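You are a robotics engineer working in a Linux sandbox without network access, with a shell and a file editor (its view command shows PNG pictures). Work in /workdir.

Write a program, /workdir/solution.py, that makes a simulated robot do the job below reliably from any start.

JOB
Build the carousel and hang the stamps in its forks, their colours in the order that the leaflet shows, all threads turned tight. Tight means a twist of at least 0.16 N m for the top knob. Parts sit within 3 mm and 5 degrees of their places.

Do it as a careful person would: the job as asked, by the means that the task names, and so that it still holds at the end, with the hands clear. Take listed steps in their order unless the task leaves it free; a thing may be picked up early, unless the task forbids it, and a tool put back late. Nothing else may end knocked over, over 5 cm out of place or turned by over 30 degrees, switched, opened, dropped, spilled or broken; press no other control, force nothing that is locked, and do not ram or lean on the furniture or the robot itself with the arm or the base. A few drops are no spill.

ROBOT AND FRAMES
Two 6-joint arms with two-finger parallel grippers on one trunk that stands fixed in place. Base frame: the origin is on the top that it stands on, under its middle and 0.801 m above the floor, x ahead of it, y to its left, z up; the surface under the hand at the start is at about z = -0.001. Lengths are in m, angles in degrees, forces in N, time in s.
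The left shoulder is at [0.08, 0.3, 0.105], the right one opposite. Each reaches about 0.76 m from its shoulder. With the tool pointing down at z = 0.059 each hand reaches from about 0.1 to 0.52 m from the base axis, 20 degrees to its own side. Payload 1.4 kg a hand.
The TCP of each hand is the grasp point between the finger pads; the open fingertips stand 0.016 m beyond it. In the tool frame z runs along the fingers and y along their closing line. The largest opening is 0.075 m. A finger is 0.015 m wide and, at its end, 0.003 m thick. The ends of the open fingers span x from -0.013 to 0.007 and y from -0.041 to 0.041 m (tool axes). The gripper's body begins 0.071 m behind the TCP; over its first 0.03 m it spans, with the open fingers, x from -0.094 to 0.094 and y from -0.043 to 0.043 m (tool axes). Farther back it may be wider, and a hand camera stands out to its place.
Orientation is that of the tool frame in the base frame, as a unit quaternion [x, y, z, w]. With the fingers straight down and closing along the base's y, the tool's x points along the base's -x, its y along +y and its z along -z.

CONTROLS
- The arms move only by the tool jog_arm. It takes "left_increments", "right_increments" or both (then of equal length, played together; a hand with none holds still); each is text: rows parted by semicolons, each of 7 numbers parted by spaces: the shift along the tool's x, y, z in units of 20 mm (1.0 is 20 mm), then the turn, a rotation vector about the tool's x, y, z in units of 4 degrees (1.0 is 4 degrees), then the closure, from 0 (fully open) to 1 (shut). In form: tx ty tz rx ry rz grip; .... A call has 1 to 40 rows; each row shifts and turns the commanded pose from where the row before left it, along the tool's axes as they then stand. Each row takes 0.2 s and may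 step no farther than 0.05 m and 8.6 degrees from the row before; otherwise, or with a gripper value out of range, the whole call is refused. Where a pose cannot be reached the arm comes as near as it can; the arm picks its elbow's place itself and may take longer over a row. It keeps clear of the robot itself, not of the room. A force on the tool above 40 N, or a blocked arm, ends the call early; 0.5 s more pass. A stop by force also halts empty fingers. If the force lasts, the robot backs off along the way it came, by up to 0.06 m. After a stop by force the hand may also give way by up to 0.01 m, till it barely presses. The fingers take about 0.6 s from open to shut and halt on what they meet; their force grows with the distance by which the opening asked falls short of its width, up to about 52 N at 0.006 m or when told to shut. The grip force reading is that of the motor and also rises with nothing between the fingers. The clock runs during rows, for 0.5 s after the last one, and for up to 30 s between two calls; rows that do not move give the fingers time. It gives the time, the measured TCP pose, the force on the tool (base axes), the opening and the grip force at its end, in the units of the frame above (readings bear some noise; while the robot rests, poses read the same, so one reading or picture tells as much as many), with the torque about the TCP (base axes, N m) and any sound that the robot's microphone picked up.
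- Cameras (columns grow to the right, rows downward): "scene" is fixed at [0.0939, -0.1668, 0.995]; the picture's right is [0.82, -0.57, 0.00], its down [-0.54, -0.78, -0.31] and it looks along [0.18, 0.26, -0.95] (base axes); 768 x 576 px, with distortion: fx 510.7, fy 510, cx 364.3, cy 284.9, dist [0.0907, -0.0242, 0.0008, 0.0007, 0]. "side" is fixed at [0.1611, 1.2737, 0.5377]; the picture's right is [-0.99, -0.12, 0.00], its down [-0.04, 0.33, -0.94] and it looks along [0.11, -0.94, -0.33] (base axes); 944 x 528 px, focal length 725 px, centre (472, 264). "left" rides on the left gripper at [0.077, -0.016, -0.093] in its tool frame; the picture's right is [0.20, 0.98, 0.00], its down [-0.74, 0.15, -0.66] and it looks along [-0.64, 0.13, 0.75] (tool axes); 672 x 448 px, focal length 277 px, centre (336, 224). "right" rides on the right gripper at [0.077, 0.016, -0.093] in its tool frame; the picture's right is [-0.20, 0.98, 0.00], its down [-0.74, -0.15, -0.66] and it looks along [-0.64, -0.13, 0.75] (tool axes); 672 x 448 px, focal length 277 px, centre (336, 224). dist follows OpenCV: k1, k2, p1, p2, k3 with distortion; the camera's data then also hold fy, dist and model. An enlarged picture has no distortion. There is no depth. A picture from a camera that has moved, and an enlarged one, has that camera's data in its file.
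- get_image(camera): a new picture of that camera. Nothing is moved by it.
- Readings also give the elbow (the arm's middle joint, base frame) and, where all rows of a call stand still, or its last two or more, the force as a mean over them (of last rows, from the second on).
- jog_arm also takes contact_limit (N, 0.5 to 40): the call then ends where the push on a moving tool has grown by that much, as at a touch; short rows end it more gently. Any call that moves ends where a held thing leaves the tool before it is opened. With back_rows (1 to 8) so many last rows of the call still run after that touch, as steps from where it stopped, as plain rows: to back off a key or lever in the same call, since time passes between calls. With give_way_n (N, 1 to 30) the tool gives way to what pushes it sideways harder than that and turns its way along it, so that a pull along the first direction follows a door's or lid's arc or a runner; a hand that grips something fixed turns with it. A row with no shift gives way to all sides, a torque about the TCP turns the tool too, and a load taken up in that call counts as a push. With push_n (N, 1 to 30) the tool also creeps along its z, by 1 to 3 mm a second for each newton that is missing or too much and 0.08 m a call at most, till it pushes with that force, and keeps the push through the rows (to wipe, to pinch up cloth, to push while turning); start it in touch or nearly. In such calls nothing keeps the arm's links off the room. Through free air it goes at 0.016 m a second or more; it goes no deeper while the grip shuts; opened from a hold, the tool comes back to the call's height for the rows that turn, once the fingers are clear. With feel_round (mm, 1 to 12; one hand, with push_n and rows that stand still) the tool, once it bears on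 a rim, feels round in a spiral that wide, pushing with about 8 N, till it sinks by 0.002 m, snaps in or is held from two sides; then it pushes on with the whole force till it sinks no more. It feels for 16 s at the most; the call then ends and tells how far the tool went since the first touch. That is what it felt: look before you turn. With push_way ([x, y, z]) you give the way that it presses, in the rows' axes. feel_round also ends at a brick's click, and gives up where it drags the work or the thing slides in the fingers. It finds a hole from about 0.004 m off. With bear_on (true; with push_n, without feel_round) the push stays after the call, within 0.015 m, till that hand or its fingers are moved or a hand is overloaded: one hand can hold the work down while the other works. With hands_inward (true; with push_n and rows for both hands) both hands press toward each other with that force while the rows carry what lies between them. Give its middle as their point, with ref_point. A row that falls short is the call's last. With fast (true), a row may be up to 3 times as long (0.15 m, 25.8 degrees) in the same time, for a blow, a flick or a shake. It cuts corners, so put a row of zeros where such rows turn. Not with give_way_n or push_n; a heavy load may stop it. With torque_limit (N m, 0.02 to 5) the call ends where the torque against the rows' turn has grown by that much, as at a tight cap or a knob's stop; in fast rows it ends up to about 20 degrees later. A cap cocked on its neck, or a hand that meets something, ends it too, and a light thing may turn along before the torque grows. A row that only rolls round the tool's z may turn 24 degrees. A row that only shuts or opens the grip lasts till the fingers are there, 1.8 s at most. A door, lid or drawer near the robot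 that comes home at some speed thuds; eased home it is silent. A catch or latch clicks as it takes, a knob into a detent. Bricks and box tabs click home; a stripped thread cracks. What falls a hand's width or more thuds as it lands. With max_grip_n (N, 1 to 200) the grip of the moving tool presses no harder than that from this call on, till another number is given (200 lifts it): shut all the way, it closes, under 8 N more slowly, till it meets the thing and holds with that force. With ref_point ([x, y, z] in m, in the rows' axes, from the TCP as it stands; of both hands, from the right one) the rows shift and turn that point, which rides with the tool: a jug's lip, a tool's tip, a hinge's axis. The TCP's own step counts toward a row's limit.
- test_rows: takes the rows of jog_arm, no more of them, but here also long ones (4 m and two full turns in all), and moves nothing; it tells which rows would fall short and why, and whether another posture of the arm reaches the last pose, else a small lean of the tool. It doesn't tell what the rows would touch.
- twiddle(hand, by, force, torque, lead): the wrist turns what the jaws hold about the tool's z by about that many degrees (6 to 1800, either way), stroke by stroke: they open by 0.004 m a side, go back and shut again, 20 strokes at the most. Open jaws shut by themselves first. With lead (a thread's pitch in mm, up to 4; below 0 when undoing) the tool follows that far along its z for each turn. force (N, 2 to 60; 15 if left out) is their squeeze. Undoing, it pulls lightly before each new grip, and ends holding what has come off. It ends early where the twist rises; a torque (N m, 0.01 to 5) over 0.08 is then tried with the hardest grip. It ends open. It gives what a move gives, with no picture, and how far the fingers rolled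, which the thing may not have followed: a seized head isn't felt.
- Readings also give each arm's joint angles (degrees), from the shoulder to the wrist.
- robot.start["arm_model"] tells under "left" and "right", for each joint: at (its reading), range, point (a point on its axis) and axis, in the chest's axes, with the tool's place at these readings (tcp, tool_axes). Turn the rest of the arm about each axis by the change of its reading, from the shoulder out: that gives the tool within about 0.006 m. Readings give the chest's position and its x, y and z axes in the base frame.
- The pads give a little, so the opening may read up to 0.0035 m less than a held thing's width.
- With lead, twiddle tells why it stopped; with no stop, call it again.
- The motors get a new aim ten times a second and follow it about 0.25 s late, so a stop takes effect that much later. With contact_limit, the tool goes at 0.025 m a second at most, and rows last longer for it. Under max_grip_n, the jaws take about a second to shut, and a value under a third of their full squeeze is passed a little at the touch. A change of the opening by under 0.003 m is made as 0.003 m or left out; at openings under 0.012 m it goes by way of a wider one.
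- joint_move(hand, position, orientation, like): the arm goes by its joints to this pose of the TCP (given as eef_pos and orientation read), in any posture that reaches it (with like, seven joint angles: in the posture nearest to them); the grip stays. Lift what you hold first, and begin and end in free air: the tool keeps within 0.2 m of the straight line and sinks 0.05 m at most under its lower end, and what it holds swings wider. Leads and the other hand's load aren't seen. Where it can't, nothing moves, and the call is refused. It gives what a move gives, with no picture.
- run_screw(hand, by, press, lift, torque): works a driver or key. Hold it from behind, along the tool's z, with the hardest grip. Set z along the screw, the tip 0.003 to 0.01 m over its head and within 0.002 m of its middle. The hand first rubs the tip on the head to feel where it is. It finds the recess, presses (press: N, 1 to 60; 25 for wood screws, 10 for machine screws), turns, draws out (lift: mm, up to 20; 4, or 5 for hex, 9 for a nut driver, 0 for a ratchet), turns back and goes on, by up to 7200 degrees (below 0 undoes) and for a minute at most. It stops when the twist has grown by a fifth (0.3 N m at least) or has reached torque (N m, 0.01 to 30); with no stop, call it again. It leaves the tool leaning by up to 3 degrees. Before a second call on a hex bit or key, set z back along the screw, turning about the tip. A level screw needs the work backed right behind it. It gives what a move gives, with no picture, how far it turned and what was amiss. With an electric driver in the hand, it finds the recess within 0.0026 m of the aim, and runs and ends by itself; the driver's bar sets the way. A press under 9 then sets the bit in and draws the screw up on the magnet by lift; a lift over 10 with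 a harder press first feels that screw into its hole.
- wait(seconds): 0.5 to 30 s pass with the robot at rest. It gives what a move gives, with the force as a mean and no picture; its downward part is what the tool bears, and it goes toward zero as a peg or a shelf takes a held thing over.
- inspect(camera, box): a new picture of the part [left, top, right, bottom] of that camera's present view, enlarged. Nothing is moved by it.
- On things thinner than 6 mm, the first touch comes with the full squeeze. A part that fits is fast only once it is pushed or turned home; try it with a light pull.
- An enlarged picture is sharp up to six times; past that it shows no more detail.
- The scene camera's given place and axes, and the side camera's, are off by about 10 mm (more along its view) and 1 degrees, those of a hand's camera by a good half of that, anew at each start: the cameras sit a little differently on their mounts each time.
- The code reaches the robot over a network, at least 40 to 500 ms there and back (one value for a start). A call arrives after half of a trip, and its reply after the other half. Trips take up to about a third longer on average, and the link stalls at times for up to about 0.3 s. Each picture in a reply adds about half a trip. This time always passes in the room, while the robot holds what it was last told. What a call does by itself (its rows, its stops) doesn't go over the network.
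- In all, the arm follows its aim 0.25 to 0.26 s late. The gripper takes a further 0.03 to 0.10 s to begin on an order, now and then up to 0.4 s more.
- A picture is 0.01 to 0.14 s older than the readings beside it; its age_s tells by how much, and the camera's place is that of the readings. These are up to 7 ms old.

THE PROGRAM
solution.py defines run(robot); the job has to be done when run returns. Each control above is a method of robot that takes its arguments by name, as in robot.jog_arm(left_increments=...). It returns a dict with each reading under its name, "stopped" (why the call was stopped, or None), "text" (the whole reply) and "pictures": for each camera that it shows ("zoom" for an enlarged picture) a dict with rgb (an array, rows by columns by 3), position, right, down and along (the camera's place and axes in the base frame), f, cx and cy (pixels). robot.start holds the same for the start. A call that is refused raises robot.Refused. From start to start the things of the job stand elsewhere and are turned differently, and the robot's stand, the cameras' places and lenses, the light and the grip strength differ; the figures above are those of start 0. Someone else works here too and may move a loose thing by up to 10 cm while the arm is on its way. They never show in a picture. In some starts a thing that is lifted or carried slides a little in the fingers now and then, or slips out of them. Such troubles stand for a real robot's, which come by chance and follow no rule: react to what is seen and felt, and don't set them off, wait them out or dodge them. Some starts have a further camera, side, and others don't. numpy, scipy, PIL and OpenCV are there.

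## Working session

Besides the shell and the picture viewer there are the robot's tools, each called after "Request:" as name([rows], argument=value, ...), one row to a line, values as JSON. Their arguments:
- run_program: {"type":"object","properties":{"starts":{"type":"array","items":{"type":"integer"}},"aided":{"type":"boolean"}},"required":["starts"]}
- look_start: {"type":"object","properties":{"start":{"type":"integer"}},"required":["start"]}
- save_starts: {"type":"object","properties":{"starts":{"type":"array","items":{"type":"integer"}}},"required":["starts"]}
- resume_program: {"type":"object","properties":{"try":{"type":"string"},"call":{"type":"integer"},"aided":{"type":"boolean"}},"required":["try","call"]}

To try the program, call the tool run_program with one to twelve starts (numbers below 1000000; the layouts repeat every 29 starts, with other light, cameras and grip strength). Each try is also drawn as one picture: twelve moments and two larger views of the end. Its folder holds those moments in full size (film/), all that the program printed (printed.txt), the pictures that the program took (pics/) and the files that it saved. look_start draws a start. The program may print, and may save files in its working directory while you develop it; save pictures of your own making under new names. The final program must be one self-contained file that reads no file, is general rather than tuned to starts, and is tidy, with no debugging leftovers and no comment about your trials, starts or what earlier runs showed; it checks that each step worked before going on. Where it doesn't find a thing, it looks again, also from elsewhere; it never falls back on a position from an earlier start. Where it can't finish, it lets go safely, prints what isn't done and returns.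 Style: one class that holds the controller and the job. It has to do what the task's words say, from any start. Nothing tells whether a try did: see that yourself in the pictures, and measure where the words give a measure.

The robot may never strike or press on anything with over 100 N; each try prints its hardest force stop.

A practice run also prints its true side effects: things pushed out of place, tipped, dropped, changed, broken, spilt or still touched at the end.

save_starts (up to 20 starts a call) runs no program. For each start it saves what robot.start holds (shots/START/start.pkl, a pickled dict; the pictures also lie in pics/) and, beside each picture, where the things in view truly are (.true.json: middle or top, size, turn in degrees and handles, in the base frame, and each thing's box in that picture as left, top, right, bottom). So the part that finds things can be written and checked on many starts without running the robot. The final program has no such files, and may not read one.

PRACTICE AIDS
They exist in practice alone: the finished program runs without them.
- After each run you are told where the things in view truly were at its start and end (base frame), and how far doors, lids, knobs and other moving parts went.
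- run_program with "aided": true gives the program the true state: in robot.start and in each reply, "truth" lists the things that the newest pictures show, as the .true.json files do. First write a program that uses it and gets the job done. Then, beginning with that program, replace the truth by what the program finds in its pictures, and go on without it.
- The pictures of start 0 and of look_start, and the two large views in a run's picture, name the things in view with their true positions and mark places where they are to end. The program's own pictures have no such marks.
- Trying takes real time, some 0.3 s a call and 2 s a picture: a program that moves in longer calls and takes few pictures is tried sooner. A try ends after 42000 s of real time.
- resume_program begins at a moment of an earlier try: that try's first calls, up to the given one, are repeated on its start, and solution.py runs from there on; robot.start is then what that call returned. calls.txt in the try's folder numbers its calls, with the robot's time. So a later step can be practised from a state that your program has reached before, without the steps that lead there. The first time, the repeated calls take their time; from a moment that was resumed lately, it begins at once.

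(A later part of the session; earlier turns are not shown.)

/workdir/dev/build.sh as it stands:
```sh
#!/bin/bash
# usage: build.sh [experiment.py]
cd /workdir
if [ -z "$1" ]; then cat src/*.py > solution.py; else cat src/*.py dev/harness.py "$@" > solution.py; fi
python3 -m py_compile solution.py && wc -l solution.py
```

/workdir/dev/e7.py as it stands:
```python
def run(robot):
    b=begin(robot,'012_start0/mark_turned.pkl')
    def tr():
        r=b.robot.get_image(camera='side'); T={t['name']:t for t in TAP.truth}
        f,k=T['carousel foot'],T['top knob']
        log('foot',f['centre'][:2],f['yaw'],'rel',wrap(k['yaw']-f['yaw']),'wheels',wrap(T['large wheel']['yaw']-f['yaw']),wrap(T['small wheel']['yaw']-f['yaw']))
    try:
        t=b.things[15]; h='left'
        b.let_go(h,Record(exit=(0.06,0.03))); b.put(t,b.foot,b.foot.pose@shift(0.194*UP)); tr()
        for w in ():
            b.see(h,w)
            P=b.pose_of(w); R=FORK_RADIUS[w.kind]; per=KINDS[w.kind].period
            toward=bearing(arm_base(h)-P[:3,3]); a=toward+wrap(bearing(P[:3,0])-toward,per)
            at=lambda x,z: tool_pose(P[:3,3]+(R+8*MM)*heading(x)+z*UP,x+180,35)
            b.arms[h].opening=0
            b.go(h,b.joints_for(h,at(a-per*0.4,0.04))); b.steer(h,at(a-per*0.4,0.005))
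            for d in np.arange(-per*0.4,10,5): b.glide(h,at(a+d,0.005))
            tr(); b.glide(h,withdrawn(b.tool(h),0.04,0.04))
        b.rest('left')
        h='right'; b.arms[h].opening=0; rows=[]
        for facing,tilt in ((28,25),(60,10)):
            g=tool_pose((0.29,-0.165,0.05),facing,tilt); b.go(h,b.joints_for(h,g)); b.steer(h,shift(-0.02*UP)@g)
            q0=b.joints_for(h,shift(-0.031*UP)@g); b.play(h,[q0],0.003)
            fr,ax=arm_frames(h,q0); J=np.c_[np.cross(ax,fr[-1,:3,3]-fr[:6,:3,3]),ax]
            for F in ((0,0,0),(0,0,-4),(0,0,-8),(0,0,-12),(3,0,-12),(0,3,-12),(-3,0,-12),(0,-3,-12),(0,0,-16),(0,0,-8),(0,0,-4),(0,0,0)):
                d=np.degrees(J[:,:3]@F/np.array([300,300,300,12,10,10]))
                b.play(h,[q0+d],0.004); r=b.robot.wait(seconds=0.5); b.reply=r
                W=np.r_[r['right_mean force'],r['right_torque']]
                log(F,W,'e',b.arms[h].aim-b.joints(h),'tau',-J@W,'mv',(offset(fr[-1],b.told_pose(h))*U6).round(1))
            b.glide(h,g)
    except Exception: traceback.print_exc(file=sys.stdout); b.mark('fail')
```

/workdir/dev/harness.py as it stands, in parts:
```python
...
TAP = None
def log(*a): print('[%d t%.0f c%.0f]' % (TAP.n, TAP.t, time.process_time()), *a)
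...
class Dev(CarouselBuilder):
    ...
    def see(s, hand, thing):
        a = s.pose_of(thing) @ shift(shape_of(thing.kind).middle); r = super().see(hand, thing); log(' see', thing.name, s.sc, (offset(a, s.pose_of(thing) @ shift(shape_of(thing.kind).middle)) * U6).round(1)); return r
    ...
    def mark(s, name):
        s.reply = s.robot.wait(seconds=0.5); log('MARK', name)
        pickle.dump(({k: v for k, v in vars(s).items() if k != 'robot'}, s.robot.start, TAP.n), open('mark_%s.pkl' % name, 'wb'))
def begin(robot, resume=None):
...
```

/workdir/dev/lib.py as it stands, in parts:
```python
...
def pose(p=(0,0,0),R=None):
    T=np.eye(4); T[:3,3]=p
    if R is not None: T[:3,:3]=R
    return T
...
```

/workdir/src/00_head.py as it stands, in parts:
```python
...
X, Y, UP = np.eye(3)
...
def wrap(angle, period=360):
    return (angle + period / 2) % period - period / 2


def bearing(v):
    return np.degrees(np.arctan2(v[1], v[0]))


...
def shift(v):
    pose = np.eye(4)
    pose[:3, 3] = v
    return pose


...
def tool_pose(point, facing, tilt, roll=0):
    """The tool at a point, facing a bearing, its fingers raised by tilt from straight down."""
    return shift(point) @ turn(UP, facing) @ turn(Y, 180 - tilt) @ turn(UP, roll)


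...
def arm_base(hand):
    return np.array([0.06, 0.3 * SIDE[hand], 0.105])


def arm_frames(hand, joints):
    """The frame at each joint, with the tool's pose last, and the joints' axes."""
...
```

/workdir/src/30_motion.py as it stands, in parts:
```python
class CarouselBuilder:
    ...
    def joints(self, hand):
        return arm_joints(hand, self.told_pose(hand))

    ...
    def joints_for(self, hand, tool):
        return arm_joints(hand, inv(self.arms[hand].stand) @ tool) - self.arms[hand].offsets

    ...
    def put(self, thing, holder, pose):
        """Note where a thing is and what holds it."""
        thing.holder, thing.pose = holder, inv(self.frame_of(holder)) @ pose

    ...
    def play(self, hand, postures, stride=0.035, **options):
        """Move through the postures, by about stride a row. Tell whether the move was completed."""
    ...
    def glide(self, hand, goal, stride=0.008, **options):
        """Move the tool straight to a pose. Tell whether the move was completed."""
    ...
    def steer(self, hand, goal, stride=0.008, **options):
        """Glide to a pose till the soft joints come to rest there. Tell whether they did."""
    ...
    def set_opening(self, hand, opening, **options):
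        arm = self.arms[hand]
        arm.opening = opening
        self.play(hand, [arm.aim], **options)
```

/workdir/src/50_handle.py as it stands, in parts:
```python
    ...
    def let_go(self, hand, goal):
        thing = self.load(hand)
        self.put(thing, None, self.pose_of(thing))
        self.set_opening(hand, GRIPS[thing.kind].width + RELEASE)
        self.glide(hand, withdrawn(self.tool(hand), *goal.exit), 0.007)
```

```bash
/workdir/dev/L | grep -v opening | grep -v 'torque grew'
```

```text
runs/015_start0
[480 t722 c0] foot [0.38, 0.093] 69.0 rel 20.0 wheels -134.0 -165.0
[484 t732 c1] steer 2 [-0. -0.2 0.7 0.2 0.1 -0.1]
[487 t736 c1] (0, 0, 0) [-5. -2.6 12.85 -0.06 0.03 0.02] e [-0.08 0.35 0.27 -0.55 -0.27 -0.1] tau [-0.05 2.55 1.6 -0.7 0.02 0.03] mv [0.1 -0.4 2.3 -0.2 -0.2 -0.1]
[489 t738 c1] (0, 0, -4) [-1.49 -0.76 16.13 -0.07 0.02 0.] e [0.09 0.53 0.45 0.44 -0.02 0.01] tau [-0.01 3.68 3.91 0.42 -0.01 0.01] mv [-0.1 -0.8 2.1 -0.1 -0. -0.1]
[491 t740 c1] (0, 0, -8) [-2.39 -0.97 18.98 -0.05 -0.08 0.01] e [0.09 0.75 0.5 1.55 -0.08 -0.01] tau [-0.09 4.39 4.49 0.46 0.02 0.02] mv [-0.5 -1.4 1.5 -0.2 -0. -0.1]
[493 t742 c1] (0, 0, -12) [-0.98 -1.19 19.62 0.01 -0.09 0.03] e [-0.02 0.6 0.64 2.65 0.06 0.07] tau [0.12 4.68 5.11 0.8 -0.07 0.05] mv [-1.4 -1.1 -0.2 -0.3 0.3 0.1]
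[495 t745 c1] (3, 0, -12) [-6.21 -2.01 19.6 0.08 0. -0.02] e [0.19 0.57 0.44 -0.17 1.19 -0.27] tau [-0.3 4.19 3.32 -0.44 0.3 -0.1] mv [0.1 -2.5 -0.1 -0.4 0. -0.3]
[497 t747 c1] (0, 3, -12) [-3.36 -4.02 18.53 -0.16 -0.16 0.01] e [0.11 0.49 0.69 0.98 -2.12 0.57] tau [0.49 4.1 3.59 -0.09 -0.48 0.17] mv [-1.5 0.1 0.1 0. 0.5 0.1]
[499 t750 c1] (-3, 0, -12) [-0.48 -1.3 18.16 0. -0.28 -0.01] e [0.03 0.67 0.72 5.28 -1.19 0.32] tau [0.25 4.53 5. 0.98 -0.24 0.07] mv [-3.5 -1.7 -0.9 -0.4 0.7 0.1]
[501 t753 c1] (0, -3, -12) [-2.19 2.38 17.9 0.07 -0.1 -0.04] e [0.26 0.85 0.5 4.29 2.28 -0.63] tau [-0.78 4.36 4.87 0.89 0.56 -0.19] mv [-1. -3.9 -0.4 -0.5 0.1 -0.4]
[503 t755 c1] (0, 0, -16) [-2.76 -2.55 21.97 0.04 -0.18 0.] e [-0.15 0.69 0.77 3.7 -0.15 -0.14] tau [0.24 5.15 5.09 0.5 -0.15 0.05] mv [-1.9 -1.4 -1. -0.5 0.4 -0.]
[505 t757 c1] (0, 0, -8) [-2.27 -1.48 18.14 -0.09 -0.04 -0.07] e [0.16 0.85 0.43 1.69 0.01 -0.04] tau [0.13 4.12 4.16 0.33 -0.12 -0.03] mv [-0.2 -1.3 1.7 -0. -0.1 -0.2]
[507 t760 c1] (0, 0, -4) [-4.76 -3.26 16.66 -0.03 -0.04 0.02] e [-0.03 0.49 0.54 0.39 -0.04 0.01] tau [0.13 3.53 2.71 -0.45 -0.1 0.06] mv [-0.1 -0.3 2.3 -0.1 -0. 0.]
[509 t762 c1] (0, 0, 0) [-1.26 -1.27 14.06 -0.08 0.06 0.] e [-0.08 0.6 0.08 -0.32 -0.12 -0.13] tau [0.13 3.14 3.27 0.26 -0.09 0.03] mv [-0. 0.1 2.6 0.1 -0.3 -0.1]
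[515 t770 c1] steer 4 [0.8 0.3 1.1 0.1 -0.5 -0.1]
[518 t774 c1] (0, 0, 0) [1.04 0.51 8.21 0.01 0.09 0.01] e [-0.1 -0.16 0.8 -0.79 -0.04 0.12] tau [0. 1.99 2.14 0.13 0.01 0.01] mv [1. 0.9 2.5 -0.1 0.1 0.2]
[520 t776 c1] (0, 0, -4) [-0.52 -0.5 12.32 0.04 0. 0.07] e [-0.06 0.13 0.76 -0.75 -0.12 0.01] tau [-0.02 2.92 2.49 -0.27 -0.03 0.04] mv [0.9 0.7 2.1 -0. 0. 0.1]
[522 t778 c1] (0, 0, -8) [1.61 0.88 16.76 -0.03 0.05 -0.01] e [-0.04 0.29 0.87 -0.87 -0.2 0.] tau [0.01 4.12 4.27 0.23 -0.07 -0.] mv [0.9 0.6 1.8 -0. 0. 0.1]
[524 t780 c1] (0, 0, -12) [1.43 0.42 20.46 0.01 0.02 0.02] e [-0.18 0.62 0.84 -0.88 -0.3 -0.07] tau [0.06 5.02 5. 0.14 -0.11 0.03] mv [0.4 1. 1.6 -0. -0.1 0.2]
[526 t783 c1] (3, 0, -12) [-4.45 -1.42 19.18 0. 0.05 0.03] e [-0.23 0.38 0.92 -4. 0.77 -0.66] tau [-0.26 4.17 2.58 -1.35 0.11 -0.13] mv [1.8 0.5 1.8 -0.3 -0.3 0.2]
[528 t785 c1] (0, 3, -12) [-2.17 -2.58 18.24 -0.18 -0.06 0.] e [-0.11 0.61 0.78 -2.63 -2.58 0.32] tau [0.32 4.07 2.88 -0.99 -0.45 -0.03] mv [-0. 1.9 1.8 0.2 -0. 0.3]
[530 t788 c1] (-3, 0, -12) [3.13 1.14 20.52 -0.09 -0.24 0.04] e [-0.12 0.81 0.67 2.04 -1.59 0.46] tau [0.09 5.37 5.83 0.77 -0.35 0.14] mv [-2. 0.2 0.9 -0.1 0.3 0.1]
[532 t791 c1] (0, -3, -12) [-0.81 2.26 21.86 0.1 -0.1 0.06] e [-0.24 0.8 0.74 0.99 1.53 -0.48] tau [-0.68 5.41 5.09 0.02 0.36 -0.05] mv [1.2 -1.2 1.5 -0.5 -0.5 0.1]
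[534 t793 c1] (0, 0, -16) [-0.64 1.16 24.04 -0.05 -0.04 -0.02] e [-0.14 0.63 1.06 -1.17 -0.61 -0.14] tau [-0.32 5.78 5.31 -0.22 0.07 -0.1] mv [0.4 0.1 1.1 -0.3 -0. 0.1]
[536 t795 c1] (0, 0, -8) [-2.94 -0.84 15.64 -0.01 -0.1 0.06] e [-0.16 0.22 1. -1.02 -0.44 -0.1] tau [-0.23 3.58 2.49 -0.8 0.01 -0.04] mv [0.9 0.5 2. -0.3 -0. 0.1]
[538 t798 c1] (0, 0, -4) [1.93 1.63 11.59 -0.07 -0.04 0.] e [-0.21 0.48 0.44 -0.43 -0.38 -0.14] tau [-0.13 2.99 3.42 0.49 -0.04 0.03] mv [0.8 0.7 2.3 -0.1 -0.4 0.1]
[540 t800 c1] (0, 0, 0) [-2.88 -1.03 7.08 0.01 -0.05 0.06] e [-0.18 0.15 0.47 -0.42 -0.29 -0.07] tau [-0.18 1.49 0.56 -0.76 0.05 -0.03] mv [1.1 0.7 2.5 -0.1 -0.3 0.1]
```

```bash
cd /workdir && python3 - <<'EOF'
open('dev/e7.py','w').write('''def run(robot):
    b=begin(robot,'012_start0/mark_turned.pkl')
    def tr():
        r=b.robot.get_image(camera='side'); T={t['name']:t for t in TAP.truth}
        f,k=T['carousel foot'],T['top knob']
        log('foot',f['centre'][:2],f['yaw'],'rel',wrap(k['yaw']-f['yaw']),b.reply['left_contact_force'],b.reply['left_torque'],(b.arms[h].aim-b.joints(h))[3:].round(1))
    try:
        t=b.things[15]; h='left'
        b.let_go(h,Record(exit=(0.04,0.03))); b.put(t,b.foot,b.foot.pose@shift(0.194*UP)); tr()
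        for tilt,P in ((35,8),(22,8),(22,14),(22,22)):
            b.see(h,b.things[12])
            ax=b.foot.pose[:3,3].copy(); mid=bearing(ax-arm_base(h))
            at=lambda a: tool_pose(ax+0.217*UP,mid+a,tilt)@inv(shift((-0.001,0,0.004)))
            b.steer(h,at(25)@shift(-0.03*UP)); b.see(h,b.things[12]); ax=b.foot.pose[:3,3].copy(); b.steer(h,at(25)); b.set_opening(h,0)
            def q(a,P):
                q0=b.joints_for(h,at(a)); fr,axs=arm_frames(h,q0)
                return q0+np.degrees(np.cross(axs,fr[-1,:3,3]-fr[:6,:3,3])@(0,0,-P)/np.array([300,300,300,14,14,14]))
            log('tilt',tilt,P,b.joints(h))
            b.play(h,[q(25,P)],0.003); tr()
            for a in range(20,-26,-5): b.play(h,[q(a+2.5,P),q(a,P)]); tr()
            b.play(h,[q(a,0)],0.003); b.set_opening(h,0.04); b.glide(h,at(a)@shift(-0.03*UP))
    except Exception: traceback.print_exc(file=sys.stdout); b.mark('fail')
''')
EOF
dev/build.sh dev/e7.py
```

```text
1608 solution.py
```

Request:
resume_program(try="012_start0", call=477, aided=true)

```text
start 0: the program ran to its end; ended at 844 s after 134 calls; force stops 0; side effects: none; picture: runs/016_start0/film.png
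truly, at the start (base frame, m): carousel foot middle [0.381, 0.091, 0.102], turned 78.0 degrees; spacer tube middle [0.21, -0.082, 0.041], turned -9.0 degrees; large wheel middle [0.338, -0.091, 0.016], turned -101.0 degrees; office stamp middle [0.386, 0.31, 0.041], turned -101.0 degrees; office stamp middle [0.455, 0.359, 0.041], turned 15.0 degrees; office stamp middle [0.413, 0.451, 0.041], turned -101.0 degrees; office stamp middle [0.372, 0.477, 0.041], turned 75.0 degrees; office stamp middle [0.338, 0.337, 0.041], turned 78.0 degrees; office stamp middle [0.372, 0.239, 0.041], turned -101.0 degrees; spacer tube middle [0.229, -0.22, 0.041], turned -63.0 degrees; small wheel middle [0.337, -0.251, 0.016], turned -101.0 degrees; office stamp middle [0.404, 0.384, 0.041], turned -59.0 degrees; office stamp middle [0.333, 0.393, 0.041], turned -101.0 degrees; office stamp middle [0.435, 0.223, 0.041], turned -4.0 degrees; office stamp middle [0.443, 0.311, 0.041], turned -128.0 degrees; top knob middle [0.231, 0.126, 0.015], turned 153.0 degrees
truly, at the end (base frame, m): carousel foot middle [0.391, 0.098, 0.102], turned -114.0 degrees; spacer tube middle [0.391, 0.098, 0.055], turned -159.0 degrees; large wheel middle [0.391, 0.098, 0.098], turned 119.0 degrees; office stamp middle [0.386, 0.31, 0.041], turned -101.0 degrees; office stamp middle [0.455, 0.359, 0.041], turned 15.0 degrees; office stamp middle [0.413, 0.451, 0.041], turned -101.0 degrees; office stamp middle [0.372, 0.477, 0.041], turned 75.0 degrees; office stamp middle [0.338, 0.337, 0.041], turned 78.0 degrees; office stamp middle [0.372, 0.239, 0.041], turned -101.0 degrees; spacer tube middle [0.391, 0.098, 0.141], turned 156.0 degrees; small wheel middle [0.391, 0.098, 0.184], turned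 89.0 degrees; office stamp middle [0.404, 0.384, 0.041], turned -59.0 degrees; office stamp middle [0.333, 0.393, 0.041], turned -101.0 degrees; office stamp middle [0.435, 0.223, 0.041], turned -4.0 degrees; office stamp middle [0.443, 0.311, 0.041], turned -128.0 degrees; top knob middle [0.391, 0.098, 0.21], turned -95.0 degrees
```

```bash
/workdir/dev/L | grep -v opening | grep -v 'steer' | cut -d' ' -f4-
```

```text
runs/016_start0
foot [0.38, 0.093] 69.0 rel 20.0 [0.9, 0.8, -2.2] [-0.05, -0.05, -0.02] [0.5 -0.3 -0.3]
see small wheel [0.63] [-1.2 3. -0.4 0. 0. -8.3]
see small wheel [0.68] [0.2 0.4 -0.9 -0. -0. 0.1]
tilt 35 8 [37.89 3.59 81.92 59.61 104.44 22.91]
foot [0.38, 0.093] 69.0 rel 20.0 [-3.2, 2.1, 2.5] [-0.32, -0.22, -0.09] [3.2 -0.4 -0.1]
foot [0.379, 0.095] 67.0 rel 19.0 [-4.8, 0.4, 3.3] [-0.06, -0.34, 0.27] [2.8 -0.9 -1.6]
foot [0.379, 0.096] 63.0 rel 19.0 [1.1, -2.8, 9.9] [0.07, 0.09, 0.5] [2.9 -1.4 -2.5]
foot [0.379, 0.097] 59.0 rel 19.0 [-0.4, -2.6, 12.0] [0.14, 0.25, 0.51] [3.1 -1.3 -2.4]
foot [0.379, 0.097] 54.0 rel 19.0 [1.1, -2.2, 12.2] [0.13, 0.16, 0.5] [3.5 -1.5 -2.8]
foot [0.38, 0.098] 50.0 rel 19.0 [-2.5, -0.2, 7.1] [0.03, -0.01, 0.51] [3.2 -1.3 -2.7]
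foot [0.381, 0.098] 45.0 rel 19.0 [0.4, -0.4, 8.0] [0.1, 0.12, 0.51] [3.4 -1.2 -2.5]
foot [0.381, 0.098] 40.0 rel 19.0 [-2.7, 0.6, 5.5] [0.0, 0.07, 0.5] [3.6 -1. -2.4]
foot [0.382, 0.099] 35.0 rel 19.0 [-3.2, 0.6, 5.7] [0.11, -0.08, 0.56] [3.6 -0.4 -2.1]
foot [0.383, 0.098] 30.0 rel 19.0 [-2.7, 1.2, 3.7] [-0.15, 0.0, 0.42] [3.2 -0.3 -1.7]
foot [0.383, 0.098] 26.0 rel 19.0 [-2.1, 0.0, 5.2] [0.02, 0.13, 0.47] [3.7 -0.3 -2.2]
see small wheel [0.63] [3.6 5.3 0.8 0. 0. -41.3]
see small wheel [0.62] [-1.1 -0.2 -0.5 0. 0. -0.1]
tilt 22 8 [34.07 16.28 62.9 77.88 98.01 23.18]
foot [0.383, 0.098] 25.0 rel 19.0 [-4.4, 1.3, 5.0] [0.11, -0.02, 0.13] [1.8 -0.1 -0.3]
foot [0.384, 0.1] 23.0 rel 19.0 [-2.0, -0.4, 7.4] [0.05, -0.2, 0.49] [1. -0.7 -2.6]
foot [0.384, 0.1] 18.0 rel 19.0 [-2.1, 0.4, 5.8] [-0.03, -0.2, 0.5] [1.6 -0.8 -2.7]
foot [0.384, 0.1] 14.0 rel 19.0 [2.3, -2.9, 11.1] [0.02, 0.12, 0.49] [1.8 -1.1 -3.3]
foot [0.385, 0.1] 9.0 rel 19.0 [2.7, -2.9, 10.8] [0.14, 0.26, 0.48] [2.1 -0.9 -2.8]
foot [0.385, 0.1] 3.0 rel 19.0 [-4.6, 3.7, 1.1] [-0.38, -0.21, 0.36] [2.1 -1. -3.1]
foot [0.384, 0.099] -2.0 rel 19.0 [-5.6, 2.8, 2.1] [-0.19, -0.25, 0.42] [2.3 -0.7 -2.7]
foot [0.384, 0.1] -6.0 rel 19.0 [-5.5, 1.8, 2.6] [-0.11, -0.14, 0.45] [2.2 -0.7 -2.6]
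foot [0.386, 0.1] -11.0 rel 19.0 [0.2, -1.1, 8.4] [-0.07, 0.02, 0.53] [2.2 -0.8 -3.1]
foot [0.385, 0.099] -16.0 rel 19.0 [-4.5, 1.1, 2.9] [-0.09, -0.02, 0.49] [2.1 -0.5 -2.6]
foot [0.385, 0.099] -21.0 rel 19.0 [-4.4, 1.5, 2.0] [-0.09, -0.08, 0.4] [2.1 -0.6 -2.7]
see small wheel [0.62] [3.2 1.1 0.1 0. 0. -44.2]
see small wheel [0.67] [-0.5 -0.9 -0.4 0. 0. -0.]
tilt 22 14 [34. 16.78 62.09 77.96 98.11 23.17]
foot [0.385, 0.099] -22.0 rel 19.0 [-1.0, -0.2, 16.0] [0.12, 0.17, -0.04] [3.4 -0.5 -0.3]
foot [0.386, 0.1] -24.0 rel 19.0 [-4.6, 2.1, 11.3] [-0.17, -0.26, 0.52] [2.8 -1.2 -3.1]
foot [0.386, 0.1] -27.0 rel 18.0 [-1.3, -1.0, 16.8] [0.06, 0.13, 0.64] [3.1 -1.6 -4.2]
foot [0.387, 0.099] -32.0 rel 18.0 [1.1, -1.7, 17.1] [0.05, 0.24, 0.66] [3.5 -1.4 -3.8]
foot [0.388, 0.099] -37.0 rel 19.0 [-0.5, -1.1, 18.0] [0.08, 0.15, 0.71] [3.7 -1.3 -4.1]
foot [0.389, 0.099] -42.0 rel 19.0 [1.2, -1.7, 17.2] [0.07, 0.26, 0.67] [4. -1.1 -3.8]
foot [0.389, 0.098] -47.0 rel 19.0 [-0.4, -2.0, 15.2] [0.08, 0.08, 0.61] [4.2 -0.9 -3.6]
foot [0.39, 0.098] -52.0 rel 19.0 [-3.9, 0.8, 11.6] [-0.18, -0.23, 0.62] [4. -0.8 -4.]
foot [0.389, 0.098] -56.0 rel 19.0 [0.1, -2.4, 14.7] [-0.01, 0.13, 0.66] [4.1 -0.6 -3.9]
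foot [0.389, 0.097] -61.0 rel 19.0 [-4.0, 0.4, 11.5] [-0.11, -0.08, 0.73] [4.4 -0.4 -3.7]
foot [0.39, 0.097] -66.0 rel 18.0 [-3.5, 0.5, 9.0] [-0.14, -0.03, 0.56] [3.9 -0.2 -3.3]
see small wheel [0.69] [4.9 -1. 0.1 0. 0. -43.5]
see small wheel [0.61] [-0.6 -0.8 0.2 -0. -0. 0.]
tilt 22 22 [33.65 17.93 60.8 78.16 97.92 22.87]
foot [0.39, 0.097] -67.0 rel 19.0 [-2.0, 1.4, 18.6] [-0.1, -0.06, 0.01] [4.7 -0.4 -0.5]
foot [0.389, 0.098] -68.0 rel 19.0 [-0.2, -1.5, 18.6] [0.27, -0.13, 0.71] [4.4 -1.5 -4.2]
foot [0.39, 0.099] -72.0 rel 19.0 [-0.6, -0.6, 19.4] [0.15, 0.24, 0.69] [4.3 -1.6 -4.8]
foot [0.39, 0.099] -77.0 rel 19.0 [0.9, -2.0, 20.6] [0.14, 0.16, 0.76] [4.8 -1.5 -4.8]
foot [0.392, 0.098] -82.0 rel 19.0 [0.0, -0.9, 19.1] [0.12, 0.08, 0.67] [4.9 -1.3 -4.4]
foot [0.391, 0.099] -87.0 rel 19.0 [-0.4, -0.1, 19.3] [0.1, -0.04, 0.55] [5.2 -1. -4.1]
foot [0.392, 0.098] -92.0 rel 19.0 [-1.5, -1.3, 19.0] [0.09, -0.08, 0.76] [4.9 -0.9 -4.3]
foot [0.392, 0.099] -97.0 rel 19.0 [-3.8, 1.3, 18.3] [-0.05, -0.17, 0.71] [4.8 -0.8 -4.3]
foot [0.391, 0.1] -102.0 rel 19.0 [-0.7, -0.7, 18.7] [0.11, 0.09, 0.76] [5. -0.6 -4.2]
foot [0.392, 0.1] -107.0 rel 19.0 [-3.6, 0.6, 16.4] [-0.04, -0.24, 0.67] [5. -0.5 -3.9]
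foot [0.392, 0.1] -112.0 rel 19.0 [-2.5, 0.8, 16.5] [0.01, -0.2, 0.68] [4.6 -0.2 -3.7]
```

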